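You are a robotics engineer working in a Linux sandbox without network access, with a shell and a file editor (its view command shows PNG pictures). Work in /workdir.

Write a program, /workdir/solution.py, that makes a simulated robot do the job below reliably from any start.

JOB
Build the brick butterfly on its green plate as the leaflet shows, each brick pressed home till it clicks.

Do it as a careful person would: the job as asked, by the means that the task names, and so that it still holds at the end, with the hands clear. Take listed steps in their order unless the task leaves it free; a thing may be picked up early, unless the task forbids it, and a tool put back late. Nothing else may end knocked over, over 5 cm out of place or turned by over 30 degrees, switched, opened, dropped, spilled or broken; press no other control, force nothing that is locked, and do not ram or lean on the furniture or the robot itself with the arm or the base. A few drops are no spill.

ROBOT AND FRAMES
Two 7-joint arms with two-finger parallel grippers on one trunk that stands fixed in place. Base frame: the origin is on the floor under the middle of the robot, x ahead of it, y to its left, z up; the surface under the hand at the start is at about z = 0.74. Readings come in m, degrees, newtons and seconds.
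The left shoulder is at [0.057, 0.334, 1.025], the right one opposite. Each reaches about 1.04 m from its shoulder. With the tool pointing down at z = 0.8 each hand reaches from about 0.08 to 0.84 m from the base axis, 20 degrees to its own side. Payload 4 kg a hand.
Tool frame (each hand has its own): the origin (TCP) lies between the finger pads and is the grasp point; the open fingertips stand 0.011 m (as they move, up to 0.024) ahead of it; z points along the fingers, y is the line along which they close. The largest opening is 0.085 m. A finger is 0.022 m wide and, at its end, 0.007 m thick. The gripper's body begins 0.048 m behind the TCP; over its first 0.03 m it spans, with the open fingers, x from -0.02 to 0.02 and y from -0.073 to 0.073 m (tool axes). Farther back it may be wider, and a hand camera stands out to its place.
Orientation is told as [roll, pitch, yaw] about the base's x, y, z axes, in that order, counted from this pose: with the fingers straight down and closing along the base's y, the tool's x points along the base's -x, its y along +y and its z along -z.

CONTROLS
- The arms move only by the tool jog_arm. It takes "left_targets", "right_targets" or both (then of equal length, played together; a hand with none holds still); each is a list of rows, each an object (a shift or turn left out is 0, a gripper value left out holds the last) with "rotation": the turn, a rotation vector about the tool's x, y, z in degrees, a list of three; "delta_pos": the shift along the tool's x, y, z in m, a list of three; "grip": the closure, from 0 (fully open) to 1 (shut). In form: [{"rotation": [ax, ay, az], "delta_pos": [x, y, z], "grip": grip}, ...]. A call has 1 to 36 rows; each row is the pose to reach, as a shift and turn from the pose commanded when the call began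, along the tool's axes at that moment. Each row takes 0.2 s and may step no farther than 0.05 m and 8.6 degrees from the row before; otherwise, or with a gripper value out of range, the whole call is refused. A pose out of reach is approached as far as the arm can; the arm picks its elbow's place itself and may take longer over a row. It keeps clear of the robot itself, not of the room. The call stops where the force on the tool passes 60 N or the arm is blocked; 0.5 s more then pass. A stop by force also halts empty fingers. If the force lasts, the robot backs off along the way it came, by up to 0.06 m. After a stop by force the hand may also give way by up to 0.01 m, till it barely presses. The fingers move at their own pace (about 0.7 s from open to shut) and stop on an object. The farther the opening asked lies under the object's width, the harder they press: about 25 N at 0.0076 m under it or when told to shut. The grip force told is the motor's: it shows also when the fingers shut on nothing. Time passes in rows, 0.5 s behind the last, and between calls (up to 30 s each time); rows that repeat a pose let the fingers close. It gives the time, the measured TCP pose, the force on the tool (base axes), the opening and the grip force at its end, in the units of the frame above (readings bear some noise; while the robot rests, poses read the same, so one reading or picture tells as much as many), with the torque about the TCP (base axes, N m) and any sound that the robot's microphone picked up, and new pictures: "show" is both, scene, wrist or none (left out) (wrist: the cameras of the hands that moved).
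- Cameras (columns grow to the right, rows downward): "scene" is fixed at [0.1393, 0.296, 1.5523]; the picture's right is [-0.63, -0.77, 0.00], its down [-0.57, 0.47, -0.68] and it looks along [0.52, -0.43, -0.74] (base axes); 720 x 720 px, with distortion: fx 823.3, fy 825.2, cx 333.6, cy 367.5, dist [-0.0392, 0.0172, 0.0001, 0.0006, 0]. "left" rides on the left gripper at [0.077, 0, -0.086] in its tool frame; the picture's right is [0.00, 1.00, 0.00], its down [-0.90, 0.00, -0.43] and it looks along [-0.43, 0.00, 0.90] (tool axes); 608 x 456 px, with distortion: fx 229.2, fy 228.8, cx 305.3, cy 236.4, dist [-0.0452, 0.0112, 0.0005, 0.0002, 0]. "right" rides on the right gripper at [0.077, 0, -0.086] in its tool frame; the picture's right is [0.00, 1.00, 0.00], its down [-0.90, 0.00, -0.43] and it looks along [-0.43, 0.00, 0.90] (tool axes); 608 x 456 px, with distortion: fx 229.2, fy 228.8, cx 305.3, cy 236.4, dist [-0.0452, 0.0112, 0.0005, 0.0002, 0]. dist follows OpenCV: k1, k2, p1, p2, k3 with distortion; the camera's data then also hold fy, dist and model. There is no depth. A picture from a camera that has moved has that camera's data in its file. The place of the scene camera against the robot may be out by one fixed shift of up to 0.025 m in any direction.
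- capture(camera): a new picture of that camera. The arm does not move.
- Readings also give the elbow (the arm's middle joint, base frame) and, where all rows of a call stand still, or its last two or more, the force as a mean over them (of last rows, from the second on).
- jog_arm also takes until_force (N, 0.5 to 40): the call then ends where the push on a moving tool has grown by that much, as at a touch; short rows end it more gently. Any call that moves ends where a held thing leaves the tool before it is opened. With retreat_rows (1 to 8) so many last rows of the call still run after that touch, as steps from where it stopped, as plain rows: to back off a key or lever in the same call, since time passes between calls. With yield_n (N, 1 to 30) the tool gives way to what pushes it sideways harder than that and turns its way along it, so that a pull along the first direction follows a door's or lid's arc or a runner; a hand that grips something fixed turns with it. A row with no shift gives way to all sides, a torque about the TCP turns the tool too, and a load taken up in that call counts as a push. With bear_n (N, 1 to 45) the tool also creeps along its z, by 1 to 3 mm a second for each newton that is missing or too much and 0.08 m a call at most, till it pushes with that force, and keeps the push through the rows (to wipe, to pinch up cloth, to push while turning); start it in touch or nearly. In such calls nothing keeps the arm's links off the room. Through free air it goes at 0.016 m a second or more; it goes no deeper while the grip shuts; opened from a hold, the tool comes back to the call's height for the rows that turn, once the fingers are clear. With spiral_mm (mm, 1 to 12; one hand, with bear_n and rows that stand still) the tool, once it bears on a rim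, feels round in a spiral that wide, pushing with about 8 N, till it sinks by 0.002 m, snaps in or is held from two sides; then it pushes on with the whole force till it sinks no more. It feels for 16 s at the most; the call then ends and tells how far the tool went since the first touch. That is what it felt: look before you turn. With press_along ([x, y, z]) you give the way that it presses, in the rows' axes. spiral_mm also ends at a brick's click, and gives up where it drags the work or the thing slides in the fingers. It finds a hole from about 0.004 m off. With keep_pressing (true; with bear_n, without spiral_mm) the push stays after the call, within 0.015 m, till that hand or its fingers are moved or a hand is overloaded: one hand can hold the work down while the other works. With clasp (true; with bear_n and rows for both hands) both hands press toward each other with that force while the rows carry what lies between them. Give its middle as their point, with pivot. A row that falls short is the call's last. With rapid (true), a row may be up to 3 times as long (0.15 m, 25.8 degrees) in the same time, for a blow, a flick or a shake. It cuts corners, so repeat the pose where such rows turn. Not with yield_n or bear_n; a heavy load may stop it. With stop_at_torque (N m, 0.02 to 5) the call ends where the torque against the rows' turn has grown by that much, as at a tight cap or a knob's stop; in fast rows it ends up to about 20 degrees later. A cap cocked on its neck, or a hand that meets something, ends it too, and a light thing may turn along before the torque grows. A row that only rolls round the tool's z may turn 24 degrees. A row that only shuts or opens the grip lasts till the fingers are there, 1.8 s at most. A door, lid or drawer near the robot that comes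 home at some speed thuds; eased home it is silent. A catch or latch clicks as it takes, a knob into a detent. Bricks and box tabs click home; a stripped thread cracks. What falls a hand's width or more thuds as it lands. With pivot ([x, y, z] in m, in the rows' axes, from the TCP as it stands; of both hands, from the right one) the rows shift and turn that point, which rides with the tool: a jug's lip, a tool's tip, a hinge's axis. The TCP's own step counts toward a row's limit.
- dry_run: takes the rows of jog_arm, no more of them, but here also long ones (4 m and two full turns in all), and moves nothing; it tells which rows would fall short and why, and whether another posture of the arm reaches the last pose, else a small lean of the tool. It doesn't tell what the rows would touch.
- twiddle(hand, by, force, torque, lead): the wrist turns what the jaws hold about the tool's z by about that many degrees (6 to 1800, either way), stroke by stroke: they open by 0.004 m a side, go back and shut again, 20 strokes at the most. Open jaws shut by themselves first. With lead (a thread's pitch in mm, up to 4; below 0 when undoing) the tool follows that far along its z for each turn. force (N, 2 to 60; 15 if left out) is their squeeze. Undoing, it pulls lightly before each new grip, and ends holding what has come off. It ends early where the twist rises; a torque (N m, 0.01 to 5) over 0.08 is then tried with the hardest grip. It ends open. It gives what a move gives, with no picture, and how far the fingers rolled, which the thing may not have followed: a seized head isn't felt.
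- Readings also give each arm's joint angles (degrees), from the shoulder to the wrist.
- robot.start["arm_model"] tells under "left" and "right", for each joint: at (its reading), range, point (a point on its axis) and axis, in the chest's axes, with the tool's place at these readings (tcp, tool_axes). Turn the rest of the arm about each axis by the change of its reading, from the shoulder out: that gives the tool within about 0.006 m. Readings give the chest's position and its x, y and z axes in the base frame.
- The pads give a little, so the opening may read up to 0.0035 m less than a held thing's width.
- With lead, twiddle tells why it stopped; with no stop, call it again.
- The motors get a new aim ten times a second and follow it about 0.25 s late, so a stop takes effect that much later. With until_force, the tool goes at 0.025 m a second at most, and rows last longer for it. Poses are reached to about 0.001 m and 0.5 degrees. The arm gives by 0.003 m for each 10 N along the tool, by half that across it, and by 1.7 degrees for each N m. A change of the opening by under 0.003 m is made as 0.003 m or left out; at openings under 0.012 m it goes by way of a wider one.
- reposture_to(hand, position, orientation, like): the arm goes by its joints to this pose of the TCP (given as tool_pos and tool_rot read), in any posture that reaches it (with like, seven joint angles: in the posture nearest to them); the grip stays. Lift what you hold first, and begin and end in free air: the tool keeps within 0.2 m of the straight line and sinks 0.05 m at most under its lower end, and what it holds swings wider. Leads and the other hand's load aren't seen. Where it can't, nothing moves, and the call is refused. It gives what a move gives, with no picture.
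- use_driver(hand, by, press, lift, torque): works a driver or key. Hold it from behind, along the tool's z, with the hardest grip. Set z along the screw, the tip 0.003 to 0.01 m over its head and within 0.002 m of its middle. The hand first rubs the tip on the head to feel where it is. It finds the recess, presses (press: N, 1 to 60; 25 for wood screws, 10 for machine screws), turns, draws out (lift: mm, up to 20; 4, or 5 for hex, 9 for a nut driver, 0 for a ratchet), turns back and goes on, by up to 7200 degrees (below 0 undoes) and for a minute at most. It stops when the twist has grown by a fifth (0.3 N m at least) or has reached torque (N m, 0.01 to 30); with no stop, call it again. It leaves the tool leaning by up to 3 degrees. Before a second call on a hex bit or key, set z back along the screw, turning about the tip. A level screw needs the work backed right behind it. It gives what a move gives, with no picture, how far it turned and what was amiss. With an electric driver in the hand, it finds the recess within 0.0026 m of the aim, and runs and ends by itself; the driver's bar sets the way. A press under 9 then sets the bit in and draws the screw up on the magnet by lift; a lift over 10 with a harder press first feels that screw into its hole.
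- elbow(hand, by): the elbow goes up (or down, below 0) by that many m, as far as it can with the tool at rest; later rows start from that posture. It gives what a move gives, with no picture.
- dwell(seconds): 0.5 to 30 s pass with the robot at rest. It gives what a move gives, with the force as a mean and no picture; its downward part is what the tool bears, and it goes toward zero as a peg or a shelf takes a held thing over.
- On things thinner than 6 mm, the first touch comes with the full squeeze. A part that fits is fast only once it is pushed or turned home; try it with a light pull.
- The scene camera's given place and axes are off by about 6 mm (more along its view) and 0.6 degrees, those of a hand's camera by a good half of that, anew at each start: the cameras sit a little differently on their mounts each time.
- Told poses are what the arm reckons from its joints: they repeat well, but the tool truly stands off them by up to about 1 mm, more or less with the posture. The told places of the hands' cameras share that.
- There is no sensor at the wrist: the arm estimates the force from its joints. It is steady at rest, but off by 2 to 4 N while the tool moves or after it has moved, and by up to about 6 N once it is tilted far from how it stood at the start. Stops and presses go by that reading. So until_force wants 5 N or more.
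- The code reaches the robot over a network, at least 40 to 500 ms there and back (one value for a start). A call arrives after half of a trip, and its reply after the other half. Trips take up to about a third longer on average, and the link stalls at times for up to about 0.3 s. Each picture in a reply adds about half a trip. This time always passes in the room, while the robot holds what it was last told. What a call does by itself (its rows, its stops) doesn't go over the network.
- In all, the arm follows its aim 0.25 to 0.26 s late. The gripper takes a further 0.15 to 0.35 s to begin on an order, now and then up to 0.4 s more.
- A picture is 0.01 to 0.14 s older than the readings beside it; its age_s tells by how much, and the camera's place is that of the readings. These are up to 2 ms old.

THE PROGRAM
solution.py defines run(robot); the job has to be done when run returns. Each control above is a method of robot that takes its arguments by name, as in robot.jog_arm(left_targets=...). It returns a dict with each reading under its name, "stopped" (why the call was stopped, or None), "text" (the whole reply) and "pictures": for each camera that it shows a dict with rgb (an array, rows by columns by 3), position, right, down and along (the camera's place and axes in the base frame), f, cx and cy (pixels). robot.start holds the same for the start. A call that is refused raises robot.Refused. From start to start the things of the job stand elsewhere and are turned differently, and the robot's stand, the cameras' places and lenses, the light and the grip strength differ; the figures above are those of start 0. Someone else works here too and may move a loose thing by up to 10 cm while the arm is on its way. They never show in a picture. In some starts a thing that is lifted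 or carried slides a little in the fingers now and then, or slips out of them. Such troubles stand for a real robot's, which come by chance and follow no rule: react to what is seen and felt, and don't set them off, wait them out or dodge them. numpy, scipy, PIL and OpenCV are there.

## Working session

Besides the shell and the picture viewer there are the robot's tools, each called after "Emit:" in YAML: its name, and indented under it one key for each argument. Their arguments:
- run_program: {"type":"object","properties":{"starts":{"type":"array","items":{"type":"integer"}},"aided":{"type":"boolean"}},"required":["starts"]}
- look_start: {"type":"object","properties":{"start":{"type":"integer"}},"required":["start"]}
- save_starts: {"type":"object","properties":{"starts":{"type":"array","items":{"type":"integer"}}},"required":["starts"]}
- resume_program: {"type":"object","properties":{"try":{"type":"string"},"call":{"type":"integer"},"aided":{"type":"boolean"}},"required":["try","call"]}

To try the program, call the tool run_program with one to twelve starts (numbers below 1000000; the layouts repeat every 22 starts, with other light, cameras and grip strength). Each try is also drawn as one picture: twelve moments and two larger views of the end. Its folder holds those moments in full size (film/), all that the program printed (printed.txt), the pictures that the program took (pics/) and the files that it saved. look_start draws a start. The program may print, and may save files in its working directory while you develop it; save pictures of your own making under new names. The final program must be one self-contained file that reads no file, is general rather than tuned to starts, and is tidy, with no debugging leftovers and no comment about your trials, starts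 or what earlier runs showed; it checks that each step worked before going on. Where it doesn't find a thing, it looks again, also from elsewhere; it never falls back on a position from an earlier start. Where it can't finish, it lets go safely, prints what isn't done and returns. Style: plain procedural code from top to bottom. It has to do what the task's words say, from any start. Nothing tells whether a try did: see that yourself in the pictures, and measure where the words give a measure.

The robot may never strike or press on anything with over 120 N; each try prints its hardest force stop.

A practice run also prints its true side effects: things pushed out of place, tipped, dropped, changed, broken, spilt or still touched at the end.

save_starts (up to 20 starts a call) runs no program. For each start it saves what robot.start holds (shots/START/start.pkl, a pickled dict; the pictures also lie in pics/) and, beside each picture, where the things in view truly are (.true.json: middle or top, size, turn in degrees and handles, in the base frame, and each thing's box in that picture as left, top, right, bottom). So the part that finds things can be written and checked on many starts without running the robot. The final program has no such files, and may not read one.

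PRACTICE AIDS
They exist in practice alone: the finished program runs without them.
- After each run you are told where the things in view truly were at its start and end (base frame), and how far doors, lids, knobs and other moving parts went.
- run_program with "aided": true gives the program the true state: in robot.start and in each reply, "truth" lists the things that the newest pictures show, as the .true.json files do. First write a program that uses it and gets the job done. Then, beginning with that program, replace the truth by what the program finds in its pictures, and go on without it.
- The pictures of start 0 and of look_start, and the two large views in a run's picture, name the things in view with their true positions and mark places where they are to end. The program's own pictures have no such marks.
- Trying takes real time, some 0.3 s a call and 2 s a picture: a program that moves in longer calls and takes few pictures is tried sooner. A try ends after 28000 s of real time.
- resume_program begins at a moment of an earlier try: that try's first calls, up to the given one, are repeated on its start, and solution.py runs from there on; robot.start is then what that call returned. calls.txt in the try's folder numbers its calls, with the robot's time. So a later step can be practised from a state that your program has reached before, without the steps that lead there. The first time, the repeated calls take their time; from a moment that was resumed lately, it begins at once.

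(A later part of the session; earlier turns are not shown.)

```bash
cd /workdir && cat dev/p7_handle.py dev/p8_build.py
```

```text
def obstacles(s, without=None):
    """Points on top of all that stands on the table, and along the limits of the room that is known to be free."""
    tops = [(brick.cells, BODY + STUD_HEIGHT) for brick in s.loose if brick is not without]
    tops += [(footprint(kind, s.plate @ T), T[2, 3] + hull_points(kind)[:, 2].max()) for kind, T in model_parts(s)]
    sheet = s.sheet[::7]
    tops += [(sheet + (height * np.tan(np.radians(30)), 0), height + 0.01) for height in (0, 0.03, 0.06, 0.1, 0.15)]
    tops += [(np.c_[np.arange(0.4, 1, 0.01), np.full(60, y)], 0.3) for y in (s.span[0] - 0.1, s.span[1] + 0.1)]
    return np.vstack([np.c_[points, np.full(len(points), s.table + height)] for points, height in tops])


def clearance(points, G, opening):
    """The gap between the points and all that the hand sweeps on its way straight down to G."""
    body = [(x, y, z) for x in (-0.045, 0.045) for y in (-0.06, 0.06) for z in (-0.08, -0.2)]
    camera = [(x, y, z) for x in (0, 0.105) for y in (-0.035, 0.035) for z in (-0.07, -0.13)]
    near, gap = points[norm(points[:, :2] - G[:2, 3], axis=1) < 0.2], 0.01
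    for solid in finger_solids(opening) + [np.array(body), np.array(camera)]:
        solid = apply(G, solid)
        planes = ConvexHull(np.vstack([solid, solid + (0, 0, 0.4)])).equations
        gap = min(gap, (near @ planes[:, :3].T + planes[:, 3]).max(1).min(initial=1))
    return gap


def grip_width(kind, axis):
    return 2 * STUD_RADIUS if axis == "studs" else STUDS[kind][axis == "y"] * PITCH - 2 * GAP


def grip_pose(s, hand, brick, axis, heading, building):
    """Where the hand stands to take the brick. To build it stays upright and leaves the brick's lower part free."""
    tip = fingertip(grip_width(brick.kind, axis))
    if axis == "studs":
        return leaned(s, hand, apply(brick.T, np.array([-PITCH / 2, 0, BODY + 0.0003])), heading, tip, (0,))
    if building:
        return leaned(s, hand, brick.T[:3, 3] + (0, 0, 0.0082), heading, tip, (0,))
    G = leaned(s, hand, brick.T[:3, 3] + (0, 0, 0.013), heading, tip - 0.006)
    if G is not None:
        G = raised(G, brick.T[2, 3] + 0.0025 - apply(G, finger_solids(grip_width(brick.kind, axis))[0])[:, 2].min())
    return G


def strain(s, hand, G):
    """How near a pose comes to the wrist's stop, from 0 (far from it) to 1."""
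    return (abs(nearest(heading_of(G) - bearing(s, hand, G[:3, 3]), 0)) / 180) ** 4


def best_grip(s, hands, brick, place=None):
    """The easiest grip with room for the fingers: one that suits the brick's place, or else any."""
    points, grips = obstacles(s, brick), []
    axes = "y" if brick.kind == "round" else "xy" if place is None or brick.kind == "2x2" else [place.grip]
    for hand in hands:
        for axis in axes:
            first = yaw_of(brick.T) + (0 if axis == "y" else 90)
            for heading in first + np.arange(0, 360, 20 if brick.kind == "round" else 180):
                G = grip_pose(s, hand, brick, axis, heading, place is not None)
                if G is None or strain(s, hand, G) > 0.6:
                    continue
                cost = np.degrees(np.arccos(min(1, -G[2, 2]))) / 45 + strain(s, hand, G) + 0.8 * (hand != s.builder)
                if place is not None and brick.kind == "slope":
                    cost += strain(s, hand, s.plate @ place.T @ inv(brick.T) @ G)
                cost += 0.8 * (brick.kind == "slope" and axis == "x")
                for play in (0.008, 0.005, 0.003):
                    opening = grip_width(brick.kind, axis) + 2 * play
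                    gap = clearance(points, G, opening)
                    if gap > 0.001:
                        grips.append(SimpleNamespace(hand=hand, G=G, axis=axis, opening=opening,
                                                     cost=cost + (0.008 - play) * 150 + max(0, 0.005 - gap) * 150))
    return min(grips, key=lambda grip: grip.cost, default=None)


def holding(s, held):
    return abs(s.reading[held.hand + "_width"] - held.width) < 0.004


def strike_off(s, brick):
    s.loose = [other for other in s.loose if other is not brick]


def pick(s, brick, grip, place=None):
    """Take a brick off the table. Returns what the hand holds, or None."""
    hand, kind = grip.hand, brick.kind
    if not inspect(s, hand, brick, heading_of(grip.G)) or brick.kind != kind:
        brick.T = None
        return None
    heading = heading_of(grip.G)
    if kind != "round":
        heading = nearest(yaw_of(brick.T), heading, 90)
    G = grip_pose(s, hand, brick, grip.axis, heading, place is not None)
    if G is None or abs(heading - heading_of(grip.G)) > 15:
        return None
    move(s, hand, raised(G, max(0.03, s.aim[hand][2, 3] - G[2, 3])), raised(G, 0.024), opening=grip.opening, rest=4)
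    short = sink(s, hand, G[2, 3])
    held = SimpleNamespace(hand=hand, brick=brick, width=grip_width(kind, grip.axis), opening=grip.opening,
                           T=inv(raised(G, short)) @ (flat(*brick.T[:3, 3], heading) if kind == "round" else brick.T))
    if short < 0.003:
        set_fingers(s, hand, 0)
    say("  pick", hand, grip.axis, show(G), "short %.1f" % (short * 1000), "width", s.reading[hand + "_width"], s.reading[hand + "_finger_force"])  #dbg
    if short >= 0.003 or not holding(s, held):
        set_fingers(s, hand, grip.opening)
        lift(s, hand, 0.04)
        brick.T = None
        return None
    strike_off(s, brick)
    s.held = held
    lift(s, hand, 0.035)
    return held


def free_spots(s, size, near, keep_out=()):
    """Places on the table with room for a thing of that radius; first come roomy ones within the builder's reach."""
    spots = floor_grid(np.arange(s.front + 0.035, 0.8, 0.008), np.arange(*s.span, 0.008), s.table).reshape(-1, 3)
    room = cKDTree(np.vstack([obstacles(s)[:, :2], *keep_out])).query(spots[:, :2])[0] - size
    beyond = np.maximum(0, radius(s, s.builder, spots) - (REACH - 0.015))
    cost = (40 * np.maximum(0, 0.022 - room) + 6 * np.maximum(0, 0.035 - room) + 0.5 * (beyond > 0) + 3 * beyond
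            + 0.3 * norm(spots[:, :2] - near, axis=1) + 3 * np.maximum(0, 0.16 - norm(spots - s.plate[:3, 3], axis=1)))
    return [spots[k] for k in np.argsort(cost) if room[k] > 0.006]


def resting_pose(s, held, keep_out):
    """A tool pose that sets the held brick down upright, with room around it."""
    hand, points, B = held.hand, obstacles(s), s.aim[held.hand] @ held.T
    upright = frame(R=Rotation.align_vectors([[0, 0, 1]], [B[:3, 2]])[0].as_matrix() @ B[:3, :3]) @ inv(held.T)
    for spot in free_spots(s, norm(corners(held.brick.kind)[:, :2], axis=1).max(), B[:2, 3], keep_out):
        for more in (0, 30, -30, 60, -60, 90):
            G = frame(spot) @ turn("z", bearing(s, hand, spot) + more - heading_of(upright)) @ upright
            if reachable(s, hand, G) and clearance(points, G, held.opening) > 0.003:
                return G
    return None


def put_down(s, held, keep_out=()):
    """Set the held brick on a free part of the table and let go."""
    hand, G = held.hand, resting_pose(s, held, keep_out)
    if G is None:
        raise Stuck("there is no free place on the table")
    travel(s, hand, raised(G, 0.03))
    if holding(s, held):
        short = sink(s, hand, G[2, 3], past=0.001)
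        say("  put down", show(G), "short %.1f" % (short * 1000))  #dbg
        note_brick(s, held.brick, held.brick.kind, G @ held.T)
        s.loose.append(held.brick)
    set_fingers(s, hand, held.opening)
    s.held = None
    lift(s, hand, 0.04)


def examine(s, brick):
    """Make sure that the brick's kind and pose are known; one that isn't where it was seen is struck off."""
    if brick.T is None:
        hand = s.builder if radius(s, s.builder, brick.at) < 0.8 else min(s.shoulder, key=lambda h: radius(s, h, brick.at))
        if not any(inspect(s, hand, brick, bearing(s, hand, brick.at) + more) for more in (0, 35 if brick.at[1] < 0 else -35)):
            strike_off(s, brick)
            s.stale = True
    return brick.T is not None


def ferry(s, brick, keep_out=()):
    """Move a brick to a free place nearer to the building hand."""
    grip = best_grip(s, s.shoulder, brick)
    say("ferry", LABELS[brick.colour], brick.kind, brick.at, grip and (grip.hand, grip.axis, grip.opening, grip.cost))  #dbg
    if grip is None:
        return False
    if grip.hand not in s.calibrated and not calibrate(s, grip.hand):
        s.stale = True
        return True
    held = pick(s, brick, grip)
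    if held is not None:
        put_down(s, held, [*keep_out, brick.cells])
    return True


def fetch(s, place):
    """Get a brick for that place into the building hand, held as the place needs it."""
    for _ in range(25):
        bricks = [b for b in s.loose if b.colour == place.colour and b.kind in (None, place.kind)]
        if s.stale or not bricks:
            resurvey(s)
            continue
        brick = min(bricks, key=lambda b: radius(s, s.builder, b.at))
        if not examine(s, brick) or brick.kind != place.kind:
            continue
        grip = best_grip(s, [s.builder], brick, place)
        if grip is not None:
            if pick(s, brick, grip, place) is not None:
                return s.held
        elif not ferry(s, brick):
            neighbour = min((b for b in s.loose if b is not brick), key=lambda b: norm(b.at - brick.at), default=None)
            if neighbour is not None and examine(s, neighbour):
                ferry(s, neighbour)
    raise Stuck("no brick for it could be picked up")


def resurvey(s):
    s.stale = False
    if s.surveys > 14 or not any(survey(s) for _ in range(3)):
        raise Stuck("the plate or a brick can't be found")


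def furthest_place(s, T):
    return radius(s, s.builder, apply(T, np.array([place.T[:3, 3] for place in s.places[len(s.built):]]))).max()


def swept(s, shift):
    return np.vstack([footprint("plate", s.plate)[::3] + k * shift for k in np.linspace(0, 1, 2 + int(norm(shift) / 0.02))])


def in_the_way(s, shift):
    area = cKDTree(swept(s, shift))
    return [brick for brick in s.loose if area.query(brick.cells)[0].min() < 0.014]


def touch_plate(s):
    """Rest the fingertips on the free rows of the plate. Returns their height over the plate's studs, or None."""
    hand, top = s.builder, apply(s.plate, np.array([-4.3 * PITCH, 0, PLATE + STUD_HEIGHT]))
    G = leaned(s, hand, top, yaw_of(s.plate), fingertip(0.04))
    if G is None:
        G = leaned(s, hand, top, bearing(s, hand, top), fingertip(0.04))
    if G is None:
        return None
    G = raised(G, top[2] - apply(G, finger_solids(0.04)[0])[:, 2].min())
    travel(s, hand, raised(G, 0.025), opening=0.04)
    return sink(s, hand, G[2, 3], past=0.01, step=0.003)


def bring_plate(s):
    """Slide the plate to where the hand can build on it upright, after clearing the bricks from its way."""
    for _ in range(20):
        if furthest_place(s, s.plate) < REACH + 0.005:
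            return
        if s.stale:
            resurvey(s)
            continue
        shifts = floor_grid(np.arange(-0.24, 0.01, 0.01), np.arange(-0.2, 0.2, 0.02), 0).reshape(-1, 3)
        edge = apply(s.plate, corners("plate"))[:, 0].min() - s.front
        shifts = [v[:2] for v in shifts if edge + v[0] > 0.01 and furthest_place(s, frame(v) @ s.plate) < REACH - 0.01]
        if not shifts:
            break
        shift = min(sorted(shifts, key=norm)[:60], key=lambda v: norm(v) + 0.05 * len(in_the_way(s, v)))
        blocking = sorted(in_the_way(s, shift), key=lambda b: -norm(b.at - s.plate[:2, 3]))
        say("bring plate", shift, len(blocking))  #dbg
        if blocking:
            any(not examine(s, brick) or ferry(s, brick, [swept(s, shift)]) for brick in blocking)
            continue
        before = s.plate[:2, 3]
        if overview(s, before, yaw_of(s.plate)) is None or norm(s.plate[:2, 3] - before) > 0.01:
            s.stale = True
            continue
        height = touch_plate(s)
        if height is not None and abs(height) < 0.005:
            pressed = raised(s.aim[s.builder], -0.004)
            move(s, s.builder, pressed, frame((*shift, 0)) @ pressed, step=0.006, yield_n=30)
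        lift(s, s.builder, 0.04)
        s.stale = overview(s, before + shift, yaw_of(s.plate)) is None
    raise Stuck("the plate couldn't be brought within reach")
def see_held(s, view, held):
    """Measure how the brick sits in the fingers. Returns whether it is there and square enough to be set."""
    kind, part = held.brick.kind, [(held.brick.kind, held.T)]
    model = visible_edges(view, part, view.tool)
    if len(model[0]) < 10:
        return False
    shifts = [(x, 0, z) for x in np.arange(-0.005, 0.0051, 0.001) for z in np.arange(-0.004, 0.0041, 0.001)]
    start = best_of(view, model, [view.tool @ frame(v) for v in shifts])
    free, share = fit(view, model, start, (0.005, 0.0005, 0.005, 0.005, 0.1, 0.01))
    slide = six(inv(view.tool @ held.T) @ free @ held.T)
    firm, firm_share = fit(view, model, view.tool, (0.002, 0.0005, 0.0003, 0.004, 0.006, 0.008))
    say("  held free", slide[:3] * 1000, np.degrees(slide[3:]), "%.2f" % share, "firm", six(inv(view.tool) @ firm @ held.T)[:3] * 1000, np.degrees(six(inv(view.tool) @ firm)[3:]), "%.2f" % firm_share)  #dbg
    slid = share > firm_share + 0.1 or abs(slide[2]) > 0.0015 and share > firm_share
    T, share = (free, share) if slid else (firm, firm_share)
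    mark(view, model, T)  #dbg
    held.seen = inv(view.tool) @ T @ held.T
    if slid:
        held.T = held.seen
    return share > 0.45 and -held.seen[2, 2] > np.cos(np.radians(3)) and abs(slide[2]) < 0.003 + (not slid)


def standoff(s, place):
    """A small shift away from the bricks that the new one will stand next to, in the plate's frame."""
    def box(p):
        points = apply(p.T, corners(p.kind))
        return points.min(0), points.max(0)

    away, (low, high) = np.zeros(3), box(place)
    for other in s.built:
        other_low, other_high = box(other)
        gaps = np.maximum(low - other_high, other_low - high)
        if gaps.max() < 0.001 and np.sum(gaps < -0.005) == 2 and gaps[2] < -0.005:
            away[gaps.argmax()] += np.sign(low - other_low)[gaps.argmax()]
    return 0.002 * np.sign(away)


def seat_pose(s, place, held, shift=(0, 0, 0)):
    """The tool pose that has the held brick in its place, or so far from it along the plate's axes."""
    return s.plate @ frame(shift) @ place.T @ turn("z", held.turn) @ inv(held.seen)


def choose_turn(s, place, held):
    """Of the ways round that the brick fits its place with the fingers where they have room, take the easiest."""
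    across = abs(held.T[1, 1]) > 0.7
    first = 90 if place.kind == "2x2" and not across else 0

    def effort(angle):
        held.turn = angle
        return strain(s, held.hand, seat_pose(s, place, held))

    held.turn = min([0] if place.kind == "slope" else [first, first + 180], key=effort)


def sight(s, place, held):
    """Measure the plate and the held brick in one picture. Returns what is amiss, if anything."""
    view = look(s, held.hand)
    if not holding(s, held):
        return "lost"
    if not see_held(s, view, held):
        return "askew"
    T = track_plate(s, view, s.plate, [(place.kind, view.tool @ held.seen)])
    if T is None or T[2, 3] > s.table + 0.0025:
        return "moved"
    s.plate = T
    return None


SEARCH = [(0, 0), (0, 0), (0.6, 0), (-0.6, 0), (0, 0.6), (0, -0.6), (0.8, 0.8), (-0.8, -0.8), (0.8, -0.8), (-0.8, 0.8)]


def press(s, hand, pose, force):
    """Press down at a pose, then ease off right over it. Returns how high above it the hand came to stand."""
    height = sink(s, hand, pose[2, 3], past=0.0009 * force, force=force, step=0.002)
    move(s, hand, raised(pose, height + 0.001), until_force=40)
    return height


def press_on_top(s, place, held):
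    """Let go of the brick on its place and press on it with the shut fingers. If it isn't home then, take it again."""
    hand, grasp = held.hand, s.aim[held.hand]
    middle = apply(s.plate @ place.T, stud_tops(place.kind).mean(0))
    top = frame(middle - fingertip(0) * grasp[:3, 2], grasp[:3, :3])
    set_fingers(s, hand, held.width + 0.007)
    s.held = None
    move(s, hand, raised(grasp, top[2, 3] + 0.012 - grasp[2, 3]), raised(top, 0.012), step=0.006)
    set_fingers(s, hand, 0)
    for _ in range(2):
        height = press(s, hand, top, 40)
        say("  ON TOP %.1f" % (height * 1000), s.clicked)  #dbg
        if s.clicked or height > 0.002:
            break
    if not s.clicked:
        move(s, hand, raised(top, 0.012), step=0.006)
        set_fingers(s, hand, held.width + 0.007)
        grasp = seat_pose(s, place, held) @ held.seen @ inv(held.T)
        move(s, hand, raised(grasp, top[2, 3] + 0.012 - grasp[2, 3]))
        sink(s, hand, grasp[2, 3] + height)
        set_fingers(s, hand, 0)
        s.held = held


def press_home(s, place, held):
    """Set the held brick on its place and press till it clicks. Returns what was amiss, if anything."""
    hand, held.seen, s.clicked = held.hand, held.T, False
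    choose_turn(s, place, held)
    above = max(model_height(s) - place.T[2, 3], STUD_HEIGHT) + 0.008
    hover = STUD_HEIGHT + 0.004 + (BODY if place.grip == "studs" else 0)
    travel(s, hand, seat_pose(s, place, held, standoff(s, place) + (0, 0, above)))
    amiss = sight(s, place, held)
    for attempt, (dx, dy) in enumerate(np.array(SEARCH) / 1000):
        if amiss:
            return amiss
        goal = seat_pose(s, place, held, standoff(s, place) + (0, 0, hover))
        move(s, hand, raised(goal, max(0, s.aim[hand][2, 3] - goal[2, 3])))
        if s.aim[hand][2, 3] > goal[2, 3] + 0.001 and sink(s, hand, goal[2, 3]) > 0.002:
            lift(s, hand, 0.01)
            amiss = sight(s, place, held)
            continue
        amiss = sight(s, place, held)
        if amiss:
            return amiss
        seat = seat_pose(s, place, held, (dx, dy, 0))
        move(s, hand, raised(seat, hover - 0.001))
        off = apply(inv(s.plate @ place.T), (tool(s, hand) @ held.seen)[:3, 3])  #dbg
        height = sink(s, hand, seat[2, 3], past=0.006, step=0.002)
        first = height, s.clicked, apply(inv(s.plate @ place.T), (tool(s, hand) @ held.seen)[:3, 3])  #dbg
        if not s.clicked and height < 0.0055:
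            height = press(s, hand, seat, 38 if place.grip == "studs" else 10 + 3.7 * np.prod(STUDS[place.kind]))
        say("  PRESS", place.kind, np.array([dx, dy]) * 1000, "off", off[:2] * 1000, first[2][:2] * 1000, "h1 %.1f %s h2 %.1f" % (first[0] * 1000, first[1], height * 1000), "CLICK" if s.clicked else "miss")  #dbg
        if not s.clicked and (height < 0.002 or height < 0.004 and attempt >= 2 and place.kind != "round"):
            press_on_top(s, place, held)
        if s.clicked:
            return None
        move(s, hand, raised(seat, max(0.009, height + 0.004)), step=0.004)
        amiss = sight(s, place, held)
        if amiss == "moved" and sink(s, hand, seat[2, 3], past=0.002, step=0.002) > 0:
            press_on_top(s, place, held)
            return None if s.clicked else "jammed"
    return "no click"


def add_brick(s, place):
    """Fetch a brick, press it home, let go and check it."""
    for _ in range(6):
        bring_plate(s)
        held = fetch(s, place)
        amiss = press_home(s, place, held)
        say("result", amiss)  #dbg
        if amiss is None:
            if s.held is not None:
                set_fingers(s, held.hand, held.width + 0.007)
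            s.held = None
            s.built.append(place)
            lift(s, held.hand, 0.03, step=0.006)
            if overview(s, s.plate[:2, 3], yaw_of(s.plate)) is None:
                resurvey(s)
            return
        if amiss == "jammed":
            raise Stuck("the brick is jammed on its place")
        lift(s, held.hand, 0.03)
        if amiss == "lost":
            s.held = None
        else:
            if amiss == "moved":
                overview(s, s.plate[:2, 3], yaw_of(s.plate))
            put_down(s, held)
        s.stale = s.stale or amiss in ("lost", "moved")
    raise Stuck("the brick didn't go home")


def prepare(s):
    """Find everything, and measure the table's height and the camera's mount."""
    for _ in range(3):
        resurvey(s)
        hand, spot = s.builder, free_spots(s, 0.02, s.plate[:2, 3])[0]
        touch = hand_pose(*spot + (0, 0, fingertip(0)), bearing(s, hand, spot))
        travel(s, hand, raised(touch, 0.02), opening=0)
        height = sink(s, hand, touch[2, 3], past=0.01, step=0.002)
        say("touch", height)  #dbg
        lift(s, hand, 0.04)
        if abs(height) < 0.005:
            s.table += height
            s.plate = level(s, s.plate)
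            if calibrate(s, hand):
                return
    raise Stuck("the table and the plate couldn't be measured")


def run(robot):
    arms = robot.start["arm_model"]
    s = SimpleNamespace(robot=robot, reading=robot.start, table=TABLE, plate=None, builder=None, working=None, held=None,
                        built=[], loose=[], calibrated=[], balance={}, surveys=0, stale=False, clicked=False, span=(-0.5, 0.3))
    s.shoulder = {hand: np.add(robot.start["chest position"], arms[hand]["point"][1]) for hand in ("left", "right")}
    s.wrist_sign = {hand: np.sign(arms[hand]["axis"][6][2]) for hand in s.shoulder}
    s.aim = {hand: tool(s, hand) for hand in s.shoulder}
    s.mount = {hand: np.eye(4) for hand in s.shoulder}
    s.places = [SimpleNamespace(step=step, colour=LABELS.index(colour), kind=kind, grip=grip,
                                T=flat((4.5 - row) * PITCH, (4.5 - column) * PITCH, PLATE + layer * BODY, yaw))
                for step, colour, kind, column, row, layer, yaw, grip in LEAFLET]
    try:
        park(s, "right")
        prepare(s)
        for place in s.places:
            say("=====", len(s.built), LABELS[place.colour], place.kind)  #dbg
            add_brick(s, place)
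        print("The butterfly is built.")
    except (Stuck, robot.Refused) as reason:
        print(f"Not done: {len(s.places) - len(s.built)} bricks are still missing, because {reason}.")
    finally:  #dbg
        save()  #dbg
    park(s, s.working)
```

```bash
cd /workdir && cat dev/x2.py dev/off.py dev/sounds.py dev/sumry.py dev/ed.py; ls runs; ls runs/017_start0 | head -20
```

```text
def rep(s,h,tag,ref):
    T=tool(s,h);r=s.reading
    say(tag,'d',((T-ref)[:3,3]*1000).round(1),'rot',np.degrees(six(T@inv(ref))[3:]).round(1),'F',r[h+'_ft_force'],'M',r[h+'_ft_torque'],(r['stopped'] or '')[:18],r.get('heard') or '')
def body(s):
    h=s.builder;s.working=None
    overview(s,s.plate[:2,3],yaw_of(s.plate))
    for mode in ('steps','bear','bearyield3','spiral','force'):
        p=s.places[8];mid=apply(s.plate@p.T,stud_tops(p.kind).mean(0))
        top=hand_pose(*mid+(0,0,.024),yaw_of(s.plate))
        travel(s,h,raised(top,.012),opening=0);rep(s,h,mode+' air',top)
        move(s,h,raised(top,.002),step=.003);rep(s,h,' near',top)
        if mode=='steps':
            for d in (2,4,7,10,13,7,2,0):
                move(s,h,raised(top,-d/1000),step=.002,rest=2,rapid=False);rep(s,h,' cmd -%d'%d,top)
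        elif mode=='force':
            move(s,h,raised(top,-.03),step=.001,until_force=25);rep(s,h,' stop',top)
            move(s,h,rest=3,rapid=False);rep(s,h,' rest',top)
        else:
            o=dict(bear_n=25)
            if mode=='bearyield3': o['yield_n']=3
            if mode=='spiral': o['spiral_mm']=1
            t=s.reading['time'];move(s,h,rest=12,**o);rep(s,h,' bear t%.1f'%(s.reading['time']-t),top)
            move(s,h,rest=3,rapid=False);rep(s,h,' rest',top)
        s.aim[h]=tool(s,h);move(s,h,raised(s.aim[h],.02),rest=3,rapid=False);rep(s,h,' up20',top);s.aim[h]=tool(s,h)
        T=track_plate(s,look(s,h),s.plate)
        if T is not None: say(' plate moved',((T-s.plate)[:3,3]*1000).round(1));s.plate=T
import pickle,sys,glob,json
for f in ['/workdir/dev/head.py','/workdir/dev/rec.py']+sorted(glob.glob('/workdir/dev/p[0-9]_*.py')): exec(compile(open(f).read(),f,'exec'))
from data import *
LOUD=[True]
def say(*a):
    if LOUD[0]: print(*a)
np.set_printoptions(precision=2,suppress=True,linewidth=170)
PAL=np.array([(60,0,60),(110,150,190),(128,128,128),(255,200,0),(0,0,0),(255,255,255),(0,160,0),(200,0,110),(200,150,255),(0,0,255),(0,120,255),(0,255,255)],np.uint8)
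def state(): return SimpleNamespace(mount={'left':np.eye(4),'right':np.eye(4)},balance={},calibrated=[],table=.74)
def views(run,s=None):
    s=s or state();o=[]
    for tag,h,r in pickle.load(open(f'/workdir/runs/{run}/log.pkl','rb')):
        if h in r['pictures']:
            s.reading=r;v=make_view(s,h,r['pictures'][h]);v.tag=tag;v.rgb=r['pictures'][h]['rgb'];v.hand=h;o.append(v)
    return o
def montage(ims,n,name='a',z=1):
    ims=list(ims);ims+=[ims[0]*0]*(-len(ims)%n)
    m=np.vstack([np.hstack(ims[i:i+n]) for i in range(0,len(ims),n)])
    cv2.imwrite(f'/workdir/v/{name}.png',cv2.resize(m,None,fx=z,fy=z,interpolation=cv2.INTER_AREA if z<1 else cv2.INTER_CUBIC))
def log(run): return pickle.load(open(f'/workdir/runs/{run}/log.pkl','rb'))
def shots(run):
    """(record, picture) for all captures of a run"""
    recs=[r for r in log(run) if 'pic' in r]
    files=sorted(f for f in glob.glob(f'/workdir/runs/{run}/pics/*.png') if not f.split('/')[-1].startswith('000_'))
    assert len(files)==len(recs),(len(files),len(recs))
    for r,f in zip(recs,files): r['file']=f
    return {r['call']:r for r in recs}
def places(): return [SimpleNamespace(step=step, colour=LABELS.index(colour), kind=kind, grip=grip,T=flat((4.5 - row) * PITCH, (4.5 - column) * PITCH, PLATE + layer * BODY, yaw)) for step, colour, kind, column, row, layer, yaw, grip in LEAFLET]
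def load(r):
    s=SimpleNamespace(**pickle.loads(pickle.dumps(r['state'])));s.reading=r['reading'];s.places=places()
    rgb=cv2.imread(r['file'])[...,::-1];v=make_view(s,r['hand'],dict(r['pic'],rgb=rgb));v.rgb=rgb;v.rec=dict(marks=[])
    return s,v
def draw(v,marks,z=1,box=None):
    im=np.ascontiguousarray(v.rgb[...,::-1]);u0,v0=0,0
    if box is not None: u0,v0,u1,v1=box;im=im[v0:v1,u0:u1]
    im=cv2.resize(im,None,fx=z,fy=z,interpolation=cv2.INTER_CUBIC)
    for k,m in enumerate(marks):
        for p in m.reshape(-1,2)[::2]: cv2.circle(im,tuple(int(x) for x in ((p-(u0,v0)+.5)*z)),0 if z<3 else 1,[(0,255,255),(255,255,0),(0,0,255)][k%3],-1)
    return im
def trace(run,a,b):
    for r in log(run):
        if a<=r['call']<=b and 'pic' not in r:
            h=r['hand'];q=r['reading'];print(r['call'],'t%.1f'%q['time'],np.array(q[h+'_tool_pos'])*1000,q[h+'_tool_rot'],'F',q[h+'_ft_force'],'M',q[h+'_ft_torque'],'w',q[h+'_width'],(q['stopped'] or '')[:40])
import sys,re,pickle,glob
for run in sys.argv[1:]:
    L=pickle.load(open(f'/workdir/runs/{run}/log.pkl','rb'))
    print(run,{k for r in L for k in r['reading']} if 0 else '')
    T=open(f'/workdir/runs/{run}/out.txt').read().split('\n')
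    marks=[(int(re.match(r'\[(\d+)',l)[1]),l.split('===== ')[1].split()[0]) for l in T if '=====' in l]
    o=[]
    for r in L:
        if 'pic' not in r and r['reading'].get('heard'): o.append('%s@%d:%s'%([m for c,m in marks if c<r['call']][-1],r['call'],r['reading']['heard']))
    print(' '.join(o))
import sys,glob,re
for d in sorted(glob.glob(f'/workdir/runs/{sys.argv[1]}_*'),key=lambda d:int(d.split('start')[1])):
    L=open(d+'/out.txt').read().split('\n');T='\n'.join(L)
    print('##',d.split('/')[-1],open(d+'/printed.txt').read().strip()[-150:].replace('\n',' | '),'| surveys',T.count('] survey'),'ferries',T.count('] ferry'),'miss',T.count(' miss'),'calls',L[-2].split(']')[0])
    cur=''
    for l in L:
        if '=====' in l: cur=l.split('===== ')[1]
        elif re.search(r' miss|ON TOP|result [a-z]|    !|bring plate|NOTE',l) and '-q' not in sys.argv: print('  ',cur,'|',re.sub(' +',' ',l)[:170])
def sub(p,a,b):
    p='/workdir/dev/'+p;s=open(p).read();assert s.count(a)==1,(p,a,s.count(a));open(p,'w').write(s.replace(a,b))
def func(p,name,new):
    """replace top-level function `name` by new text"""
    import re
    p='/workdir/dev/'+p;s=open(p).read();i=s.index('def '+name+'(')
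    m=re.search(r'\n\n\n(?=\S)',s[i:]);j=i+m.start() if m else len(s.rstrip('\n'))
    out=s[:i]+new.strip('\n')+s[j:] if new else s[:i]+s[j:].lstrip('\n')
    open(p,'w').write(out)
003_start7
004_start3
005_start3
006_start3
007_start3
008_start3
009_start3
010_start0
010_start10
010_start12
010_start14
010_start20
010_start8
011_start0
012_start1
012_start10
012_start12
012_start14
012_start17
012_start19
012_start2
012_start21
012_start4
012_start5
012_start7
012_start8
013_start14
013_start3
014_start14
014_start3
015_start14
015_start3
016_start0
016_start14
016_start3
017_start0
017_start14
017_start3
018_start0
019_start0
calls.txt
film
film.png
log.pkl
out.txt
pics
printed.txt
solution.py
```

```bash
cd /workdir && grep -n "=====\|PRESS\|ON TOP\|held free\|pop\|result [a-z]" runs/017_start0/out.txt | cut -c1-200 | sed -n 30,140p
```

```text
104:[226 t536] ===== 7 purple 2x3
114:[250 t604]   held free [ 0.23 -0.06  0.32] [ 0.56 -0.09  0.45] 0.91 firm [ 0.03 -0.25 28.78] [ 0.08 -0.17 -0.37] 0.90
116:[253 t609]   held free [0.21 0.09 0.06] [ 0.63 -0.06  0.35] 0.97 firm [-0.02 -0.21 28.91] [ 0.05 -0.22 -0.31] 0.95
118:[257 t620]   PRESS 2x3 [0. 0.] off [-0.2   0.14] [-0.6  -0.13] h1 3.3 False h2 -3.3 CLICK
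121:[261 t628] ===== 8 orange slope
124:[269 t649]   held free [-0.72 -0.39  0.19] [0.06 0.5  0.46] 0.92 firm [-0.76  0.4  30.68] [ 0.04 -0.02 -0.3 ] 0.92
126:[272 t653]   held free [-0.76 -0.52  0.66] [0.03 1.53 0.35] 0.86 firm [-0.91  0.56 30.66] [ 0.01 -0.02 -0.21] 0.81
128:[276 t663]   PRESS slope [0. 0.] off [0.04 0.13] [ 0.08 -0.09] h1 3.7 False h2 0.3 CLICK
131:[280 t672] ===== 9 orange slope
139:[300 t721]   held free [0.01 0.28 0.38] [0.07 0.89 0.18] 0.92 firm [-0.12 -0.26 30.87] [ 0.05 -0.05 -0.14] 0.94
141:[303 t726]   held free [-0.06  0.47  0.52] [0.09 0.92 0.19] 0.92 firm [-0.26 -0.44 30.86] [ 0.05 -0.03 -0.12] 0.86
143:[307 t736]   PRESS slope [0. 0.] off [0.05 0.72] [0.28 0.64] h1 3.2 False h2 0.5 CLICK
146:[311 t745] ===== 10 pink 2x2
150:[321 t768]   held free [1.03 0.31 0.23] [0.05 0.26 0.05] 0.95 firm [ 0.96 -0.31 31.06] [ 0.04 -0.   -0.03] 0.95
152:[324 t773]   held free [1.44 0.02 0.59] [0.02 0.13 0.01] 0.97 firm [ 1.2  -0.01 30.92] [0.   0.03 0.02] 0.97
154:[328 t783]   PRESS 2x2 [0. 0.] off [ 0.15 -0.23] [-0.05  0.48] h1 3.5 False h2 0.3 CLICK
157:[332 t790] ===== 11 pink 2x2
165:[354 t850]   held free [-0.29  0.59  0.83] [0.04 0.55 0.1 ] 0.98 firm [-0.56 -0.59 31.45] [ 0.04 -0.09 -0.08] 0.90
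167:[357 t855]   held free [0.32 0.43 1.02] [0.05 0.5  0.16] 0.95 firm [-0.07 -0.45 31.42] [ 0.04 -0.03 -0.11] 0.90
169:[361 t866]   PRESS 2x2 [0. 0.] off [0.19 0.03] [ 0.87 -0.36] h1 2.3 False h2 -0.2 CLICK
172:[365 t873] ===== 12 black slope
175:[373 t895]   held free [-0.29  0.57  0.46] [-0.09  0.03  0.01] 0.85 firm [ 0.37  7.74 44.05] [ 0.01  0.01 -0.06] 0.85
177:[376 t900]   held free [-0.48 -0.07 -0.32] [-0.32  0.02 -0.09] 0.71 firm [ 0.12  7.58 44.13] [ 0.01 -0.    0.06] 0.79
179:[380 t912]   PRESS slope [0. 0.] off [ 0.72 -0.35] [-0.02  0.06] h1 2.5 False h2 0.1 miss
180:[385 t924]   ON TOP 0.8 False
181:[387 t930]   ON TOP 0.5 False
182:[394 t940]   held free [ 0.28 -1.22 -0.32] [-0.38 -0.07 -0.14] 0.59 firm [-0.92  8.19 44.1 ] [-0.04 -0.1   0.11] 0.59
184:[400 t956]   ON TOP 0.3 False
185:[402 t962]   ON TOP 0.3 False
188:[411 t978] ===== 13 yellow 2x2
192:[421 t1001]   held free [ 0.17 -0.48  0.73] [ 0.15 -0.03  0.11] 0.93 firm [ 0.18 -0.17 30.95] [ 0.02  0.02 -0.07] 0.95
194:[424 t1006]   held free [ 0.08 -0.92  0.84] [ 0.33 -0.    0.07] 0.92 firm [ 0.6  -0.08 30.94] [ 0.   -0.01 -0.04] 0.90
196:[428 t1015]   PRESS 2x2 [0. 0.] off [0.01 0.09] [0.42 0.39] h1 3.3 False h2 0.3 CLICK
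199:[432 t1022] ===== 14 black 2x2
202:[440 t1042]   held free [ 0.25 -0.93  0.03] [ 0.16 -0.02  0.09] 0.85 firm [ 0.93 -0.26 31.81] [ 0.01 -0.02 -0.08] 0.85
204:[443 t1047]   held free [ 0.16 -0.97 -0.42] [ 0.39 -0.04  0.19] 0.92 firm [ 1.24 -0.17 31.95] [ 0.04 -0.08 -0.16] 0.92
206:[447 t1057]   PRESS 2x2 [0. 0.] off [0.69 0.04] [ 0.4  -0.28] h1 2.8 False h2 -0.1 CLICK
208:[448 t1059]     ! right heard: pop off 1.5
210:[451 t1065] ===== 15 white round
213:[459 t1083]   held free [1.36 0.33 2.19] [ 0.04  0.8  -0.  ] 0.91 firm [ 0.01 -0.3  32.94] [ 0.01  0.06 -0.  ] 0.86
215:[462 t1087]   held free [ 0.87 -0.14  1.29] [-0.01 -0.09 -0.  ] 0.85 firm [ 1.4  -0.14 30.75] [-0.02  0.1   0.  ] 0.90
217:[464 t1092]   PRESS round [0. 0.] off [-0.42 -0.18] [-0.81  0.24] h1 3.8 True h2 3.8 CLICK
219:[465 t1094]     ! right heard: pop off 0.8
221:[468 t1100] ===== 16 white round
225:[478 t1123]   held free [0.63 0.05 0.98] [ 0.03  0.68 -0.  ] 0.86 firm [ 0.1  -0.08 32.48] [ 0.02  0.01 -0.  ] 0.86
227:[481 t1128]   held free [1.01 0.03 1.65] [ 0.02  0.76 -0.  ] 0.90 firm [ 0.07 -0.11 32.45] [ 0.01  0.04 -0.  ] 0.90
229:[483 t1134]   PRESS round [0. 0.] off [-0.27 -0.49] [-0.21 -0.38] h1 -0.3 True h2 -0.3 CLICK
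232:[487 t1141] ===== 17 black slope
235:[495 t1162]   held free [ 0.4  -0.39 -1.03] [-0.06 -1.35  0.27] 0.78 firm [ 0.44 -0.4  31.19] [ 0.02 -0.17 -0.14] 0.64
237:[498 t1167]   held free [-0.44  0.15  1.14] [-0.02 -0.32  0.07] 0.89 firm [-0.53 -0.19 32.04] [ 0.01 -0.02 -0.04] 0.92
240:[502 t1177]     ! right heard: pop off 1.4
241:[502 t1177]   PRESS slope [0. 0.] off [ 0.13 -0.16] [-0.32  0.18] h1 1.5 False h2 -1.5 CLICK
244:[506 t1184] ===== 18 red round
252:[529 t1246]   held free [-0.06  0.22 -0.03] [ 0.05 -0.44  0.  ] 0.73 firm [-0.08 -0.21 31.69] [ 0.03  0.04 -0.  ] 0.73
254:[532 t1250]   held free [0.19 0.22 0.72] [ 0.04 -0.38  0.  ] 0.77 firm [-0.31 -0.18 31.65] [ 0.02  0.08 -0.  ] 0.73
256:[534 t1256]   PRESS round [0. 0.] off [-0.16  0.44] [-0.04 -0.22] h1 0.1 True h2 0.1 CLICK
259:[538 t1264] ===== 19 red round
267:[561 t1326]   held free [0.37 0.59 0.76] [ 0.07 -0.21  0.  ] 0.71 firm [-0.12 -0.57 31.86] [ 0.05  0.07 -0.  ] 0.71
269:[564 t1331]   held free [0.11 0.18 1.17] [ 0.02 -0.51  0.  ] 0.86 firm [-0.72 -0.17 31.77] [ 0.02  0.15 -0.  ] 0.90
271:[566 t1337]   PRESS round [0. 0.] off [ 0.26 -0.58] [ 0.18 -0.14] h1 0.0 True h2 0.0 CLICK
```

```bash
cd /workdir && cat > dev/heldstat.py <<'E'
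import sys,glob,re,numpy as np
rows=[]
for run in sys.argv[1:]:
  for d in sorted(glob.glob(f'/workdir/runs/{run}_*')):
    cur=''
    L=open(d+'/out.txt').read().split('\n')
    for i,l in enumerate(L):
        if '=====' in l: cur=l.split('===== ')[1]
        if 'held free' in l:
            v=[float(x) for x in re.findall(r'-?\d+\.\d*',l.split('held free')[1])]
            nxt=next((m for m in L[i+1:] if 'PRESS' in m or 'result' in m),'')
            rows.append((d.split('/')[-1],l.split(']')[0],cur,v,re.sub(' +',' ',nxt)[-42:]))
print(len(rows))
for d,c,cur,v,n in rows:
    if abs(v[2])>1.6 or np.hypot(v[3],v[4])>1.6 or v[6]-v[13]>.13 or v[13]<.55: print(d,c,cur,'free',v[:7],'firm',v[7:10],v[13],n)
E
python dev/heldstat.py 015 016 017
```

```text
234
015_start14 [150 t329 4 orange 2x2 free [0.08, 0.11, 2.06, 2.37, 0.0, 0.01, 0.71] firm [-0.04, -0.07, 31.14] 0.79 ] [ 0.16 -0.14] h1 3.1 False h2 -3.7 CLICK
015_start14 [294 t619 8 orange slope free [0.64, -0.39, -2.37, -0.04, -1.07, 0.04, 1.0] firm [0.55, -0.2, 31.63] 0.53 ] [-0.19 -0.29] h1 4.4 False h2 -8.6 CLICK
015_start3 [89 t187 1 black 2x3 free [-1.01, -0.08, -1.56, 0.01, 0.14, -0.04, 0.88] firm [-0.1, 0.09, 31.19] 0.7 05] [-0.1 0.15] h1 1.7 False h2 -1.3 CLICK
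015_start3 [151 t310 4 orange 2x2 free [-0.1, -0.34, 1.7, -0.05, 0.61, -0.01, 0.82] firm [-0.84, 0.25, 31.36] 0.82 5 ] [-0.32 -0.8 ] h1 4.1 False h2 3.1 miss
015_start3 [402 t784 12 black slope free [-0.41, 1.09, 2.27, -0.32, 0.06, 0.1, 0.82] firm [-0.05, 7.52, 43.28] 0.53 [402 t784] result moved
016_start0 [142 t342 1 black 2x3 free [0.26, 0.1, -1.66, 0.03, 0.11, -0.0, 0.97] firm [0.55, 0.1, 31.36] 0.91 9] [-0.11 0.03] h1 2.1 False h2 -5.3 CLICK
016_start0 [145 t347 1 black 2x3 free [-1.06, -0.05, -0.32, -0.02, 2.63, 0.1, 0.86] firm [-0.58, 0.01, 32.9] 0.77 9] [-0.11 0.03] h1 2.1 False h2 -5.3 CLICK
016_start14 [229 t497 5 orange 2x2 free [0.26, -0.24, -2.2, 0.28, -0.04, 0.15, 1.0] firm [1.31, -0.08, 31.25] 0.81 ] [-0.31 -0.57] h1 4.3 False h2 -6.0 CLICK
016_start14 [322 t682 8 orange slope free [-0.12, -0.27, -0.85, -0.04, -1.53, 0.07, 0.87] firm [1.2, -0.17, 30.68] 0.67 ] [-0.48 -0.14] h1 4.6 False h2 -7.7 CLICK
017_start0 [97 t242 1 black 2x3 free [2.02, 0.43, 2.46, 0.02, -0.75, 0.07, 0.76] firm [-0.3, -0.48, 30.9] 0.84 ] [ 0.09 -0.1 ] h1 3.0 False h2 -3.5 CLICK
017_start0 [166 t402 4 orange 2x2 free [-2.29, 0.11, -1.7, 0.04, 1.68, 0.03, 0.83] firm [-0.27, -0.11, 31.38] 0.87 2] [-0.28 -0.39] h1 3.0 False h2 0.0 CLICK
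017_start0 [459 t1083 15 white round free [1.36, 0.33, 2.19, 0.04, 0.8, -0.0, 0.91] firm [0.01, -0.3, 32.94] 0.86 .18] [-0.81 0.24] h1 3.8 True h2 3.8 CLICK
017_start0 [481 t1128 16 white round free [1.01, 0.03, 1.65, 0.02, 0.76, -0.0, 0.9] firm [0.07, -0.11, 32.45] 0.9 ] [-0.21 -0.38] h1 -0.3 True h2 -0.3 CLICK
017_start0 [495 t1162 17 black slope free [0.4, -0.39, -1.03, -0.06, -1.35, 0.27, 0.78] firm [0.44, -0.4, 31.19] 0.64 6] [-0.32 0.18] h1 1.5 False h2 -1.5 CLICK
017_start14 [276 t587 8 orange slope free [-0.55, -0.23, 1.57, -0.01, -0.88, 0.02, 0.92] firm [0.03, -0.25, 31.23] 0.78 ] [ 0.05 -0.3 ] h1 5.2 False h2 -8.2 CLICK
017_start14 [466 t1000 14 black 2x2 free [3.07, 0.07, 3.18, 0.01, -0.96, 0.05, 0.82] firm [0.14, -0.15, 31.08] 0.8 [466 t1000] result askew
017_start14 [507 t1080 15 white round free [1.8, 0.03, 2.32, -0.01, 0.17, 0.0, 0.7] firm [0.17, -0.13, 31.44] 0.75 51] [0.02 0.25] h1 -0.6 True h2 -0.6 CLICK
017_start14 [582 t1229 18 red round free [-3.15, -0.05, -1.58, -0.04, 2.67, 0.0, 0.75] firm [-1.23, -0.04, 32.4] 0.4 57] [0.29 0.1 ] h1 1.3 False h2 -3.8 CLICK
017_start3 [387 t775 12 black slope free [-0.48, -1.98, 4.55, 2.2, 0.07, -0.08, 0.68] firm [0.2, -8.61, 43.56] 0.61 [387 t775] result askew
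017_start3 [582 t1156 18 red round free [3.34, -0.24, 5.54, -0.05, -1.35, -0.0, 0.67] firm [0.2, 0.3, 31.6] 0.67 04] [ 0.61 -0.19] h1 0.3 True h2 0.3 CLICK
017_start3 [585 t1159 18 red round free [5.19, -0.22, 8.6, -0.01, -0.09, 0.0, 0.6] firm [0.43, 0.37, 31.62] 0.65 04] [ 0.61 -0.19] h1 0.3 True h2 0.3 CLICK
017_start3 [613 t1224 19 red round free [2.9, -0.45, 6.51, -0.06, 0.71, 0.0, 0.52] firm [-0.46, 0.39, 32.11] 0.62 [616 t1228] result askew
017_start3 [616 t1228 19 red round free [-7.33, 0.0, 2.76, -0.0, 3.77, 0.0, 0.52] firm [-0.21, 0.46, 32.08] 0.48 [616 t1228] result askew
017_start3 [629 t1256 19 red round free [3.56, -0.31, 7.03, -0.04, 1.05, 0.0, 0.52] firm [-0.08, 0.46, 32.36] 0.57 [632 t1260] result askew
017_start3 [632 t1260 19 red round free [2.18, -0.63, -5.62, -0.03, 1.32, 0.0, 0.43] firm [-0.39, 0.3, 32.3] 0.43 [632 t1260] result askew
017_start3 [645 t1288 19 red round free [1.97, 0.13, 4.44, -0.02, -1.04, -0.0, 0.52] firm [-0.28, 0.09, 31.73] 0.67 7] [-0.04 -0.05] h1 4.2 False h2 0.1 CLICK
017_start3 [648 t1292 19 red round free [2.25, -0.52, -5.19, -0.03, 2.53, 0.0, 0.6] firm [0.1, 0.39, 31.71] 0.65 7] [-0.04 -0.05] h1 4.2 False h2 0.1 CLICK
```

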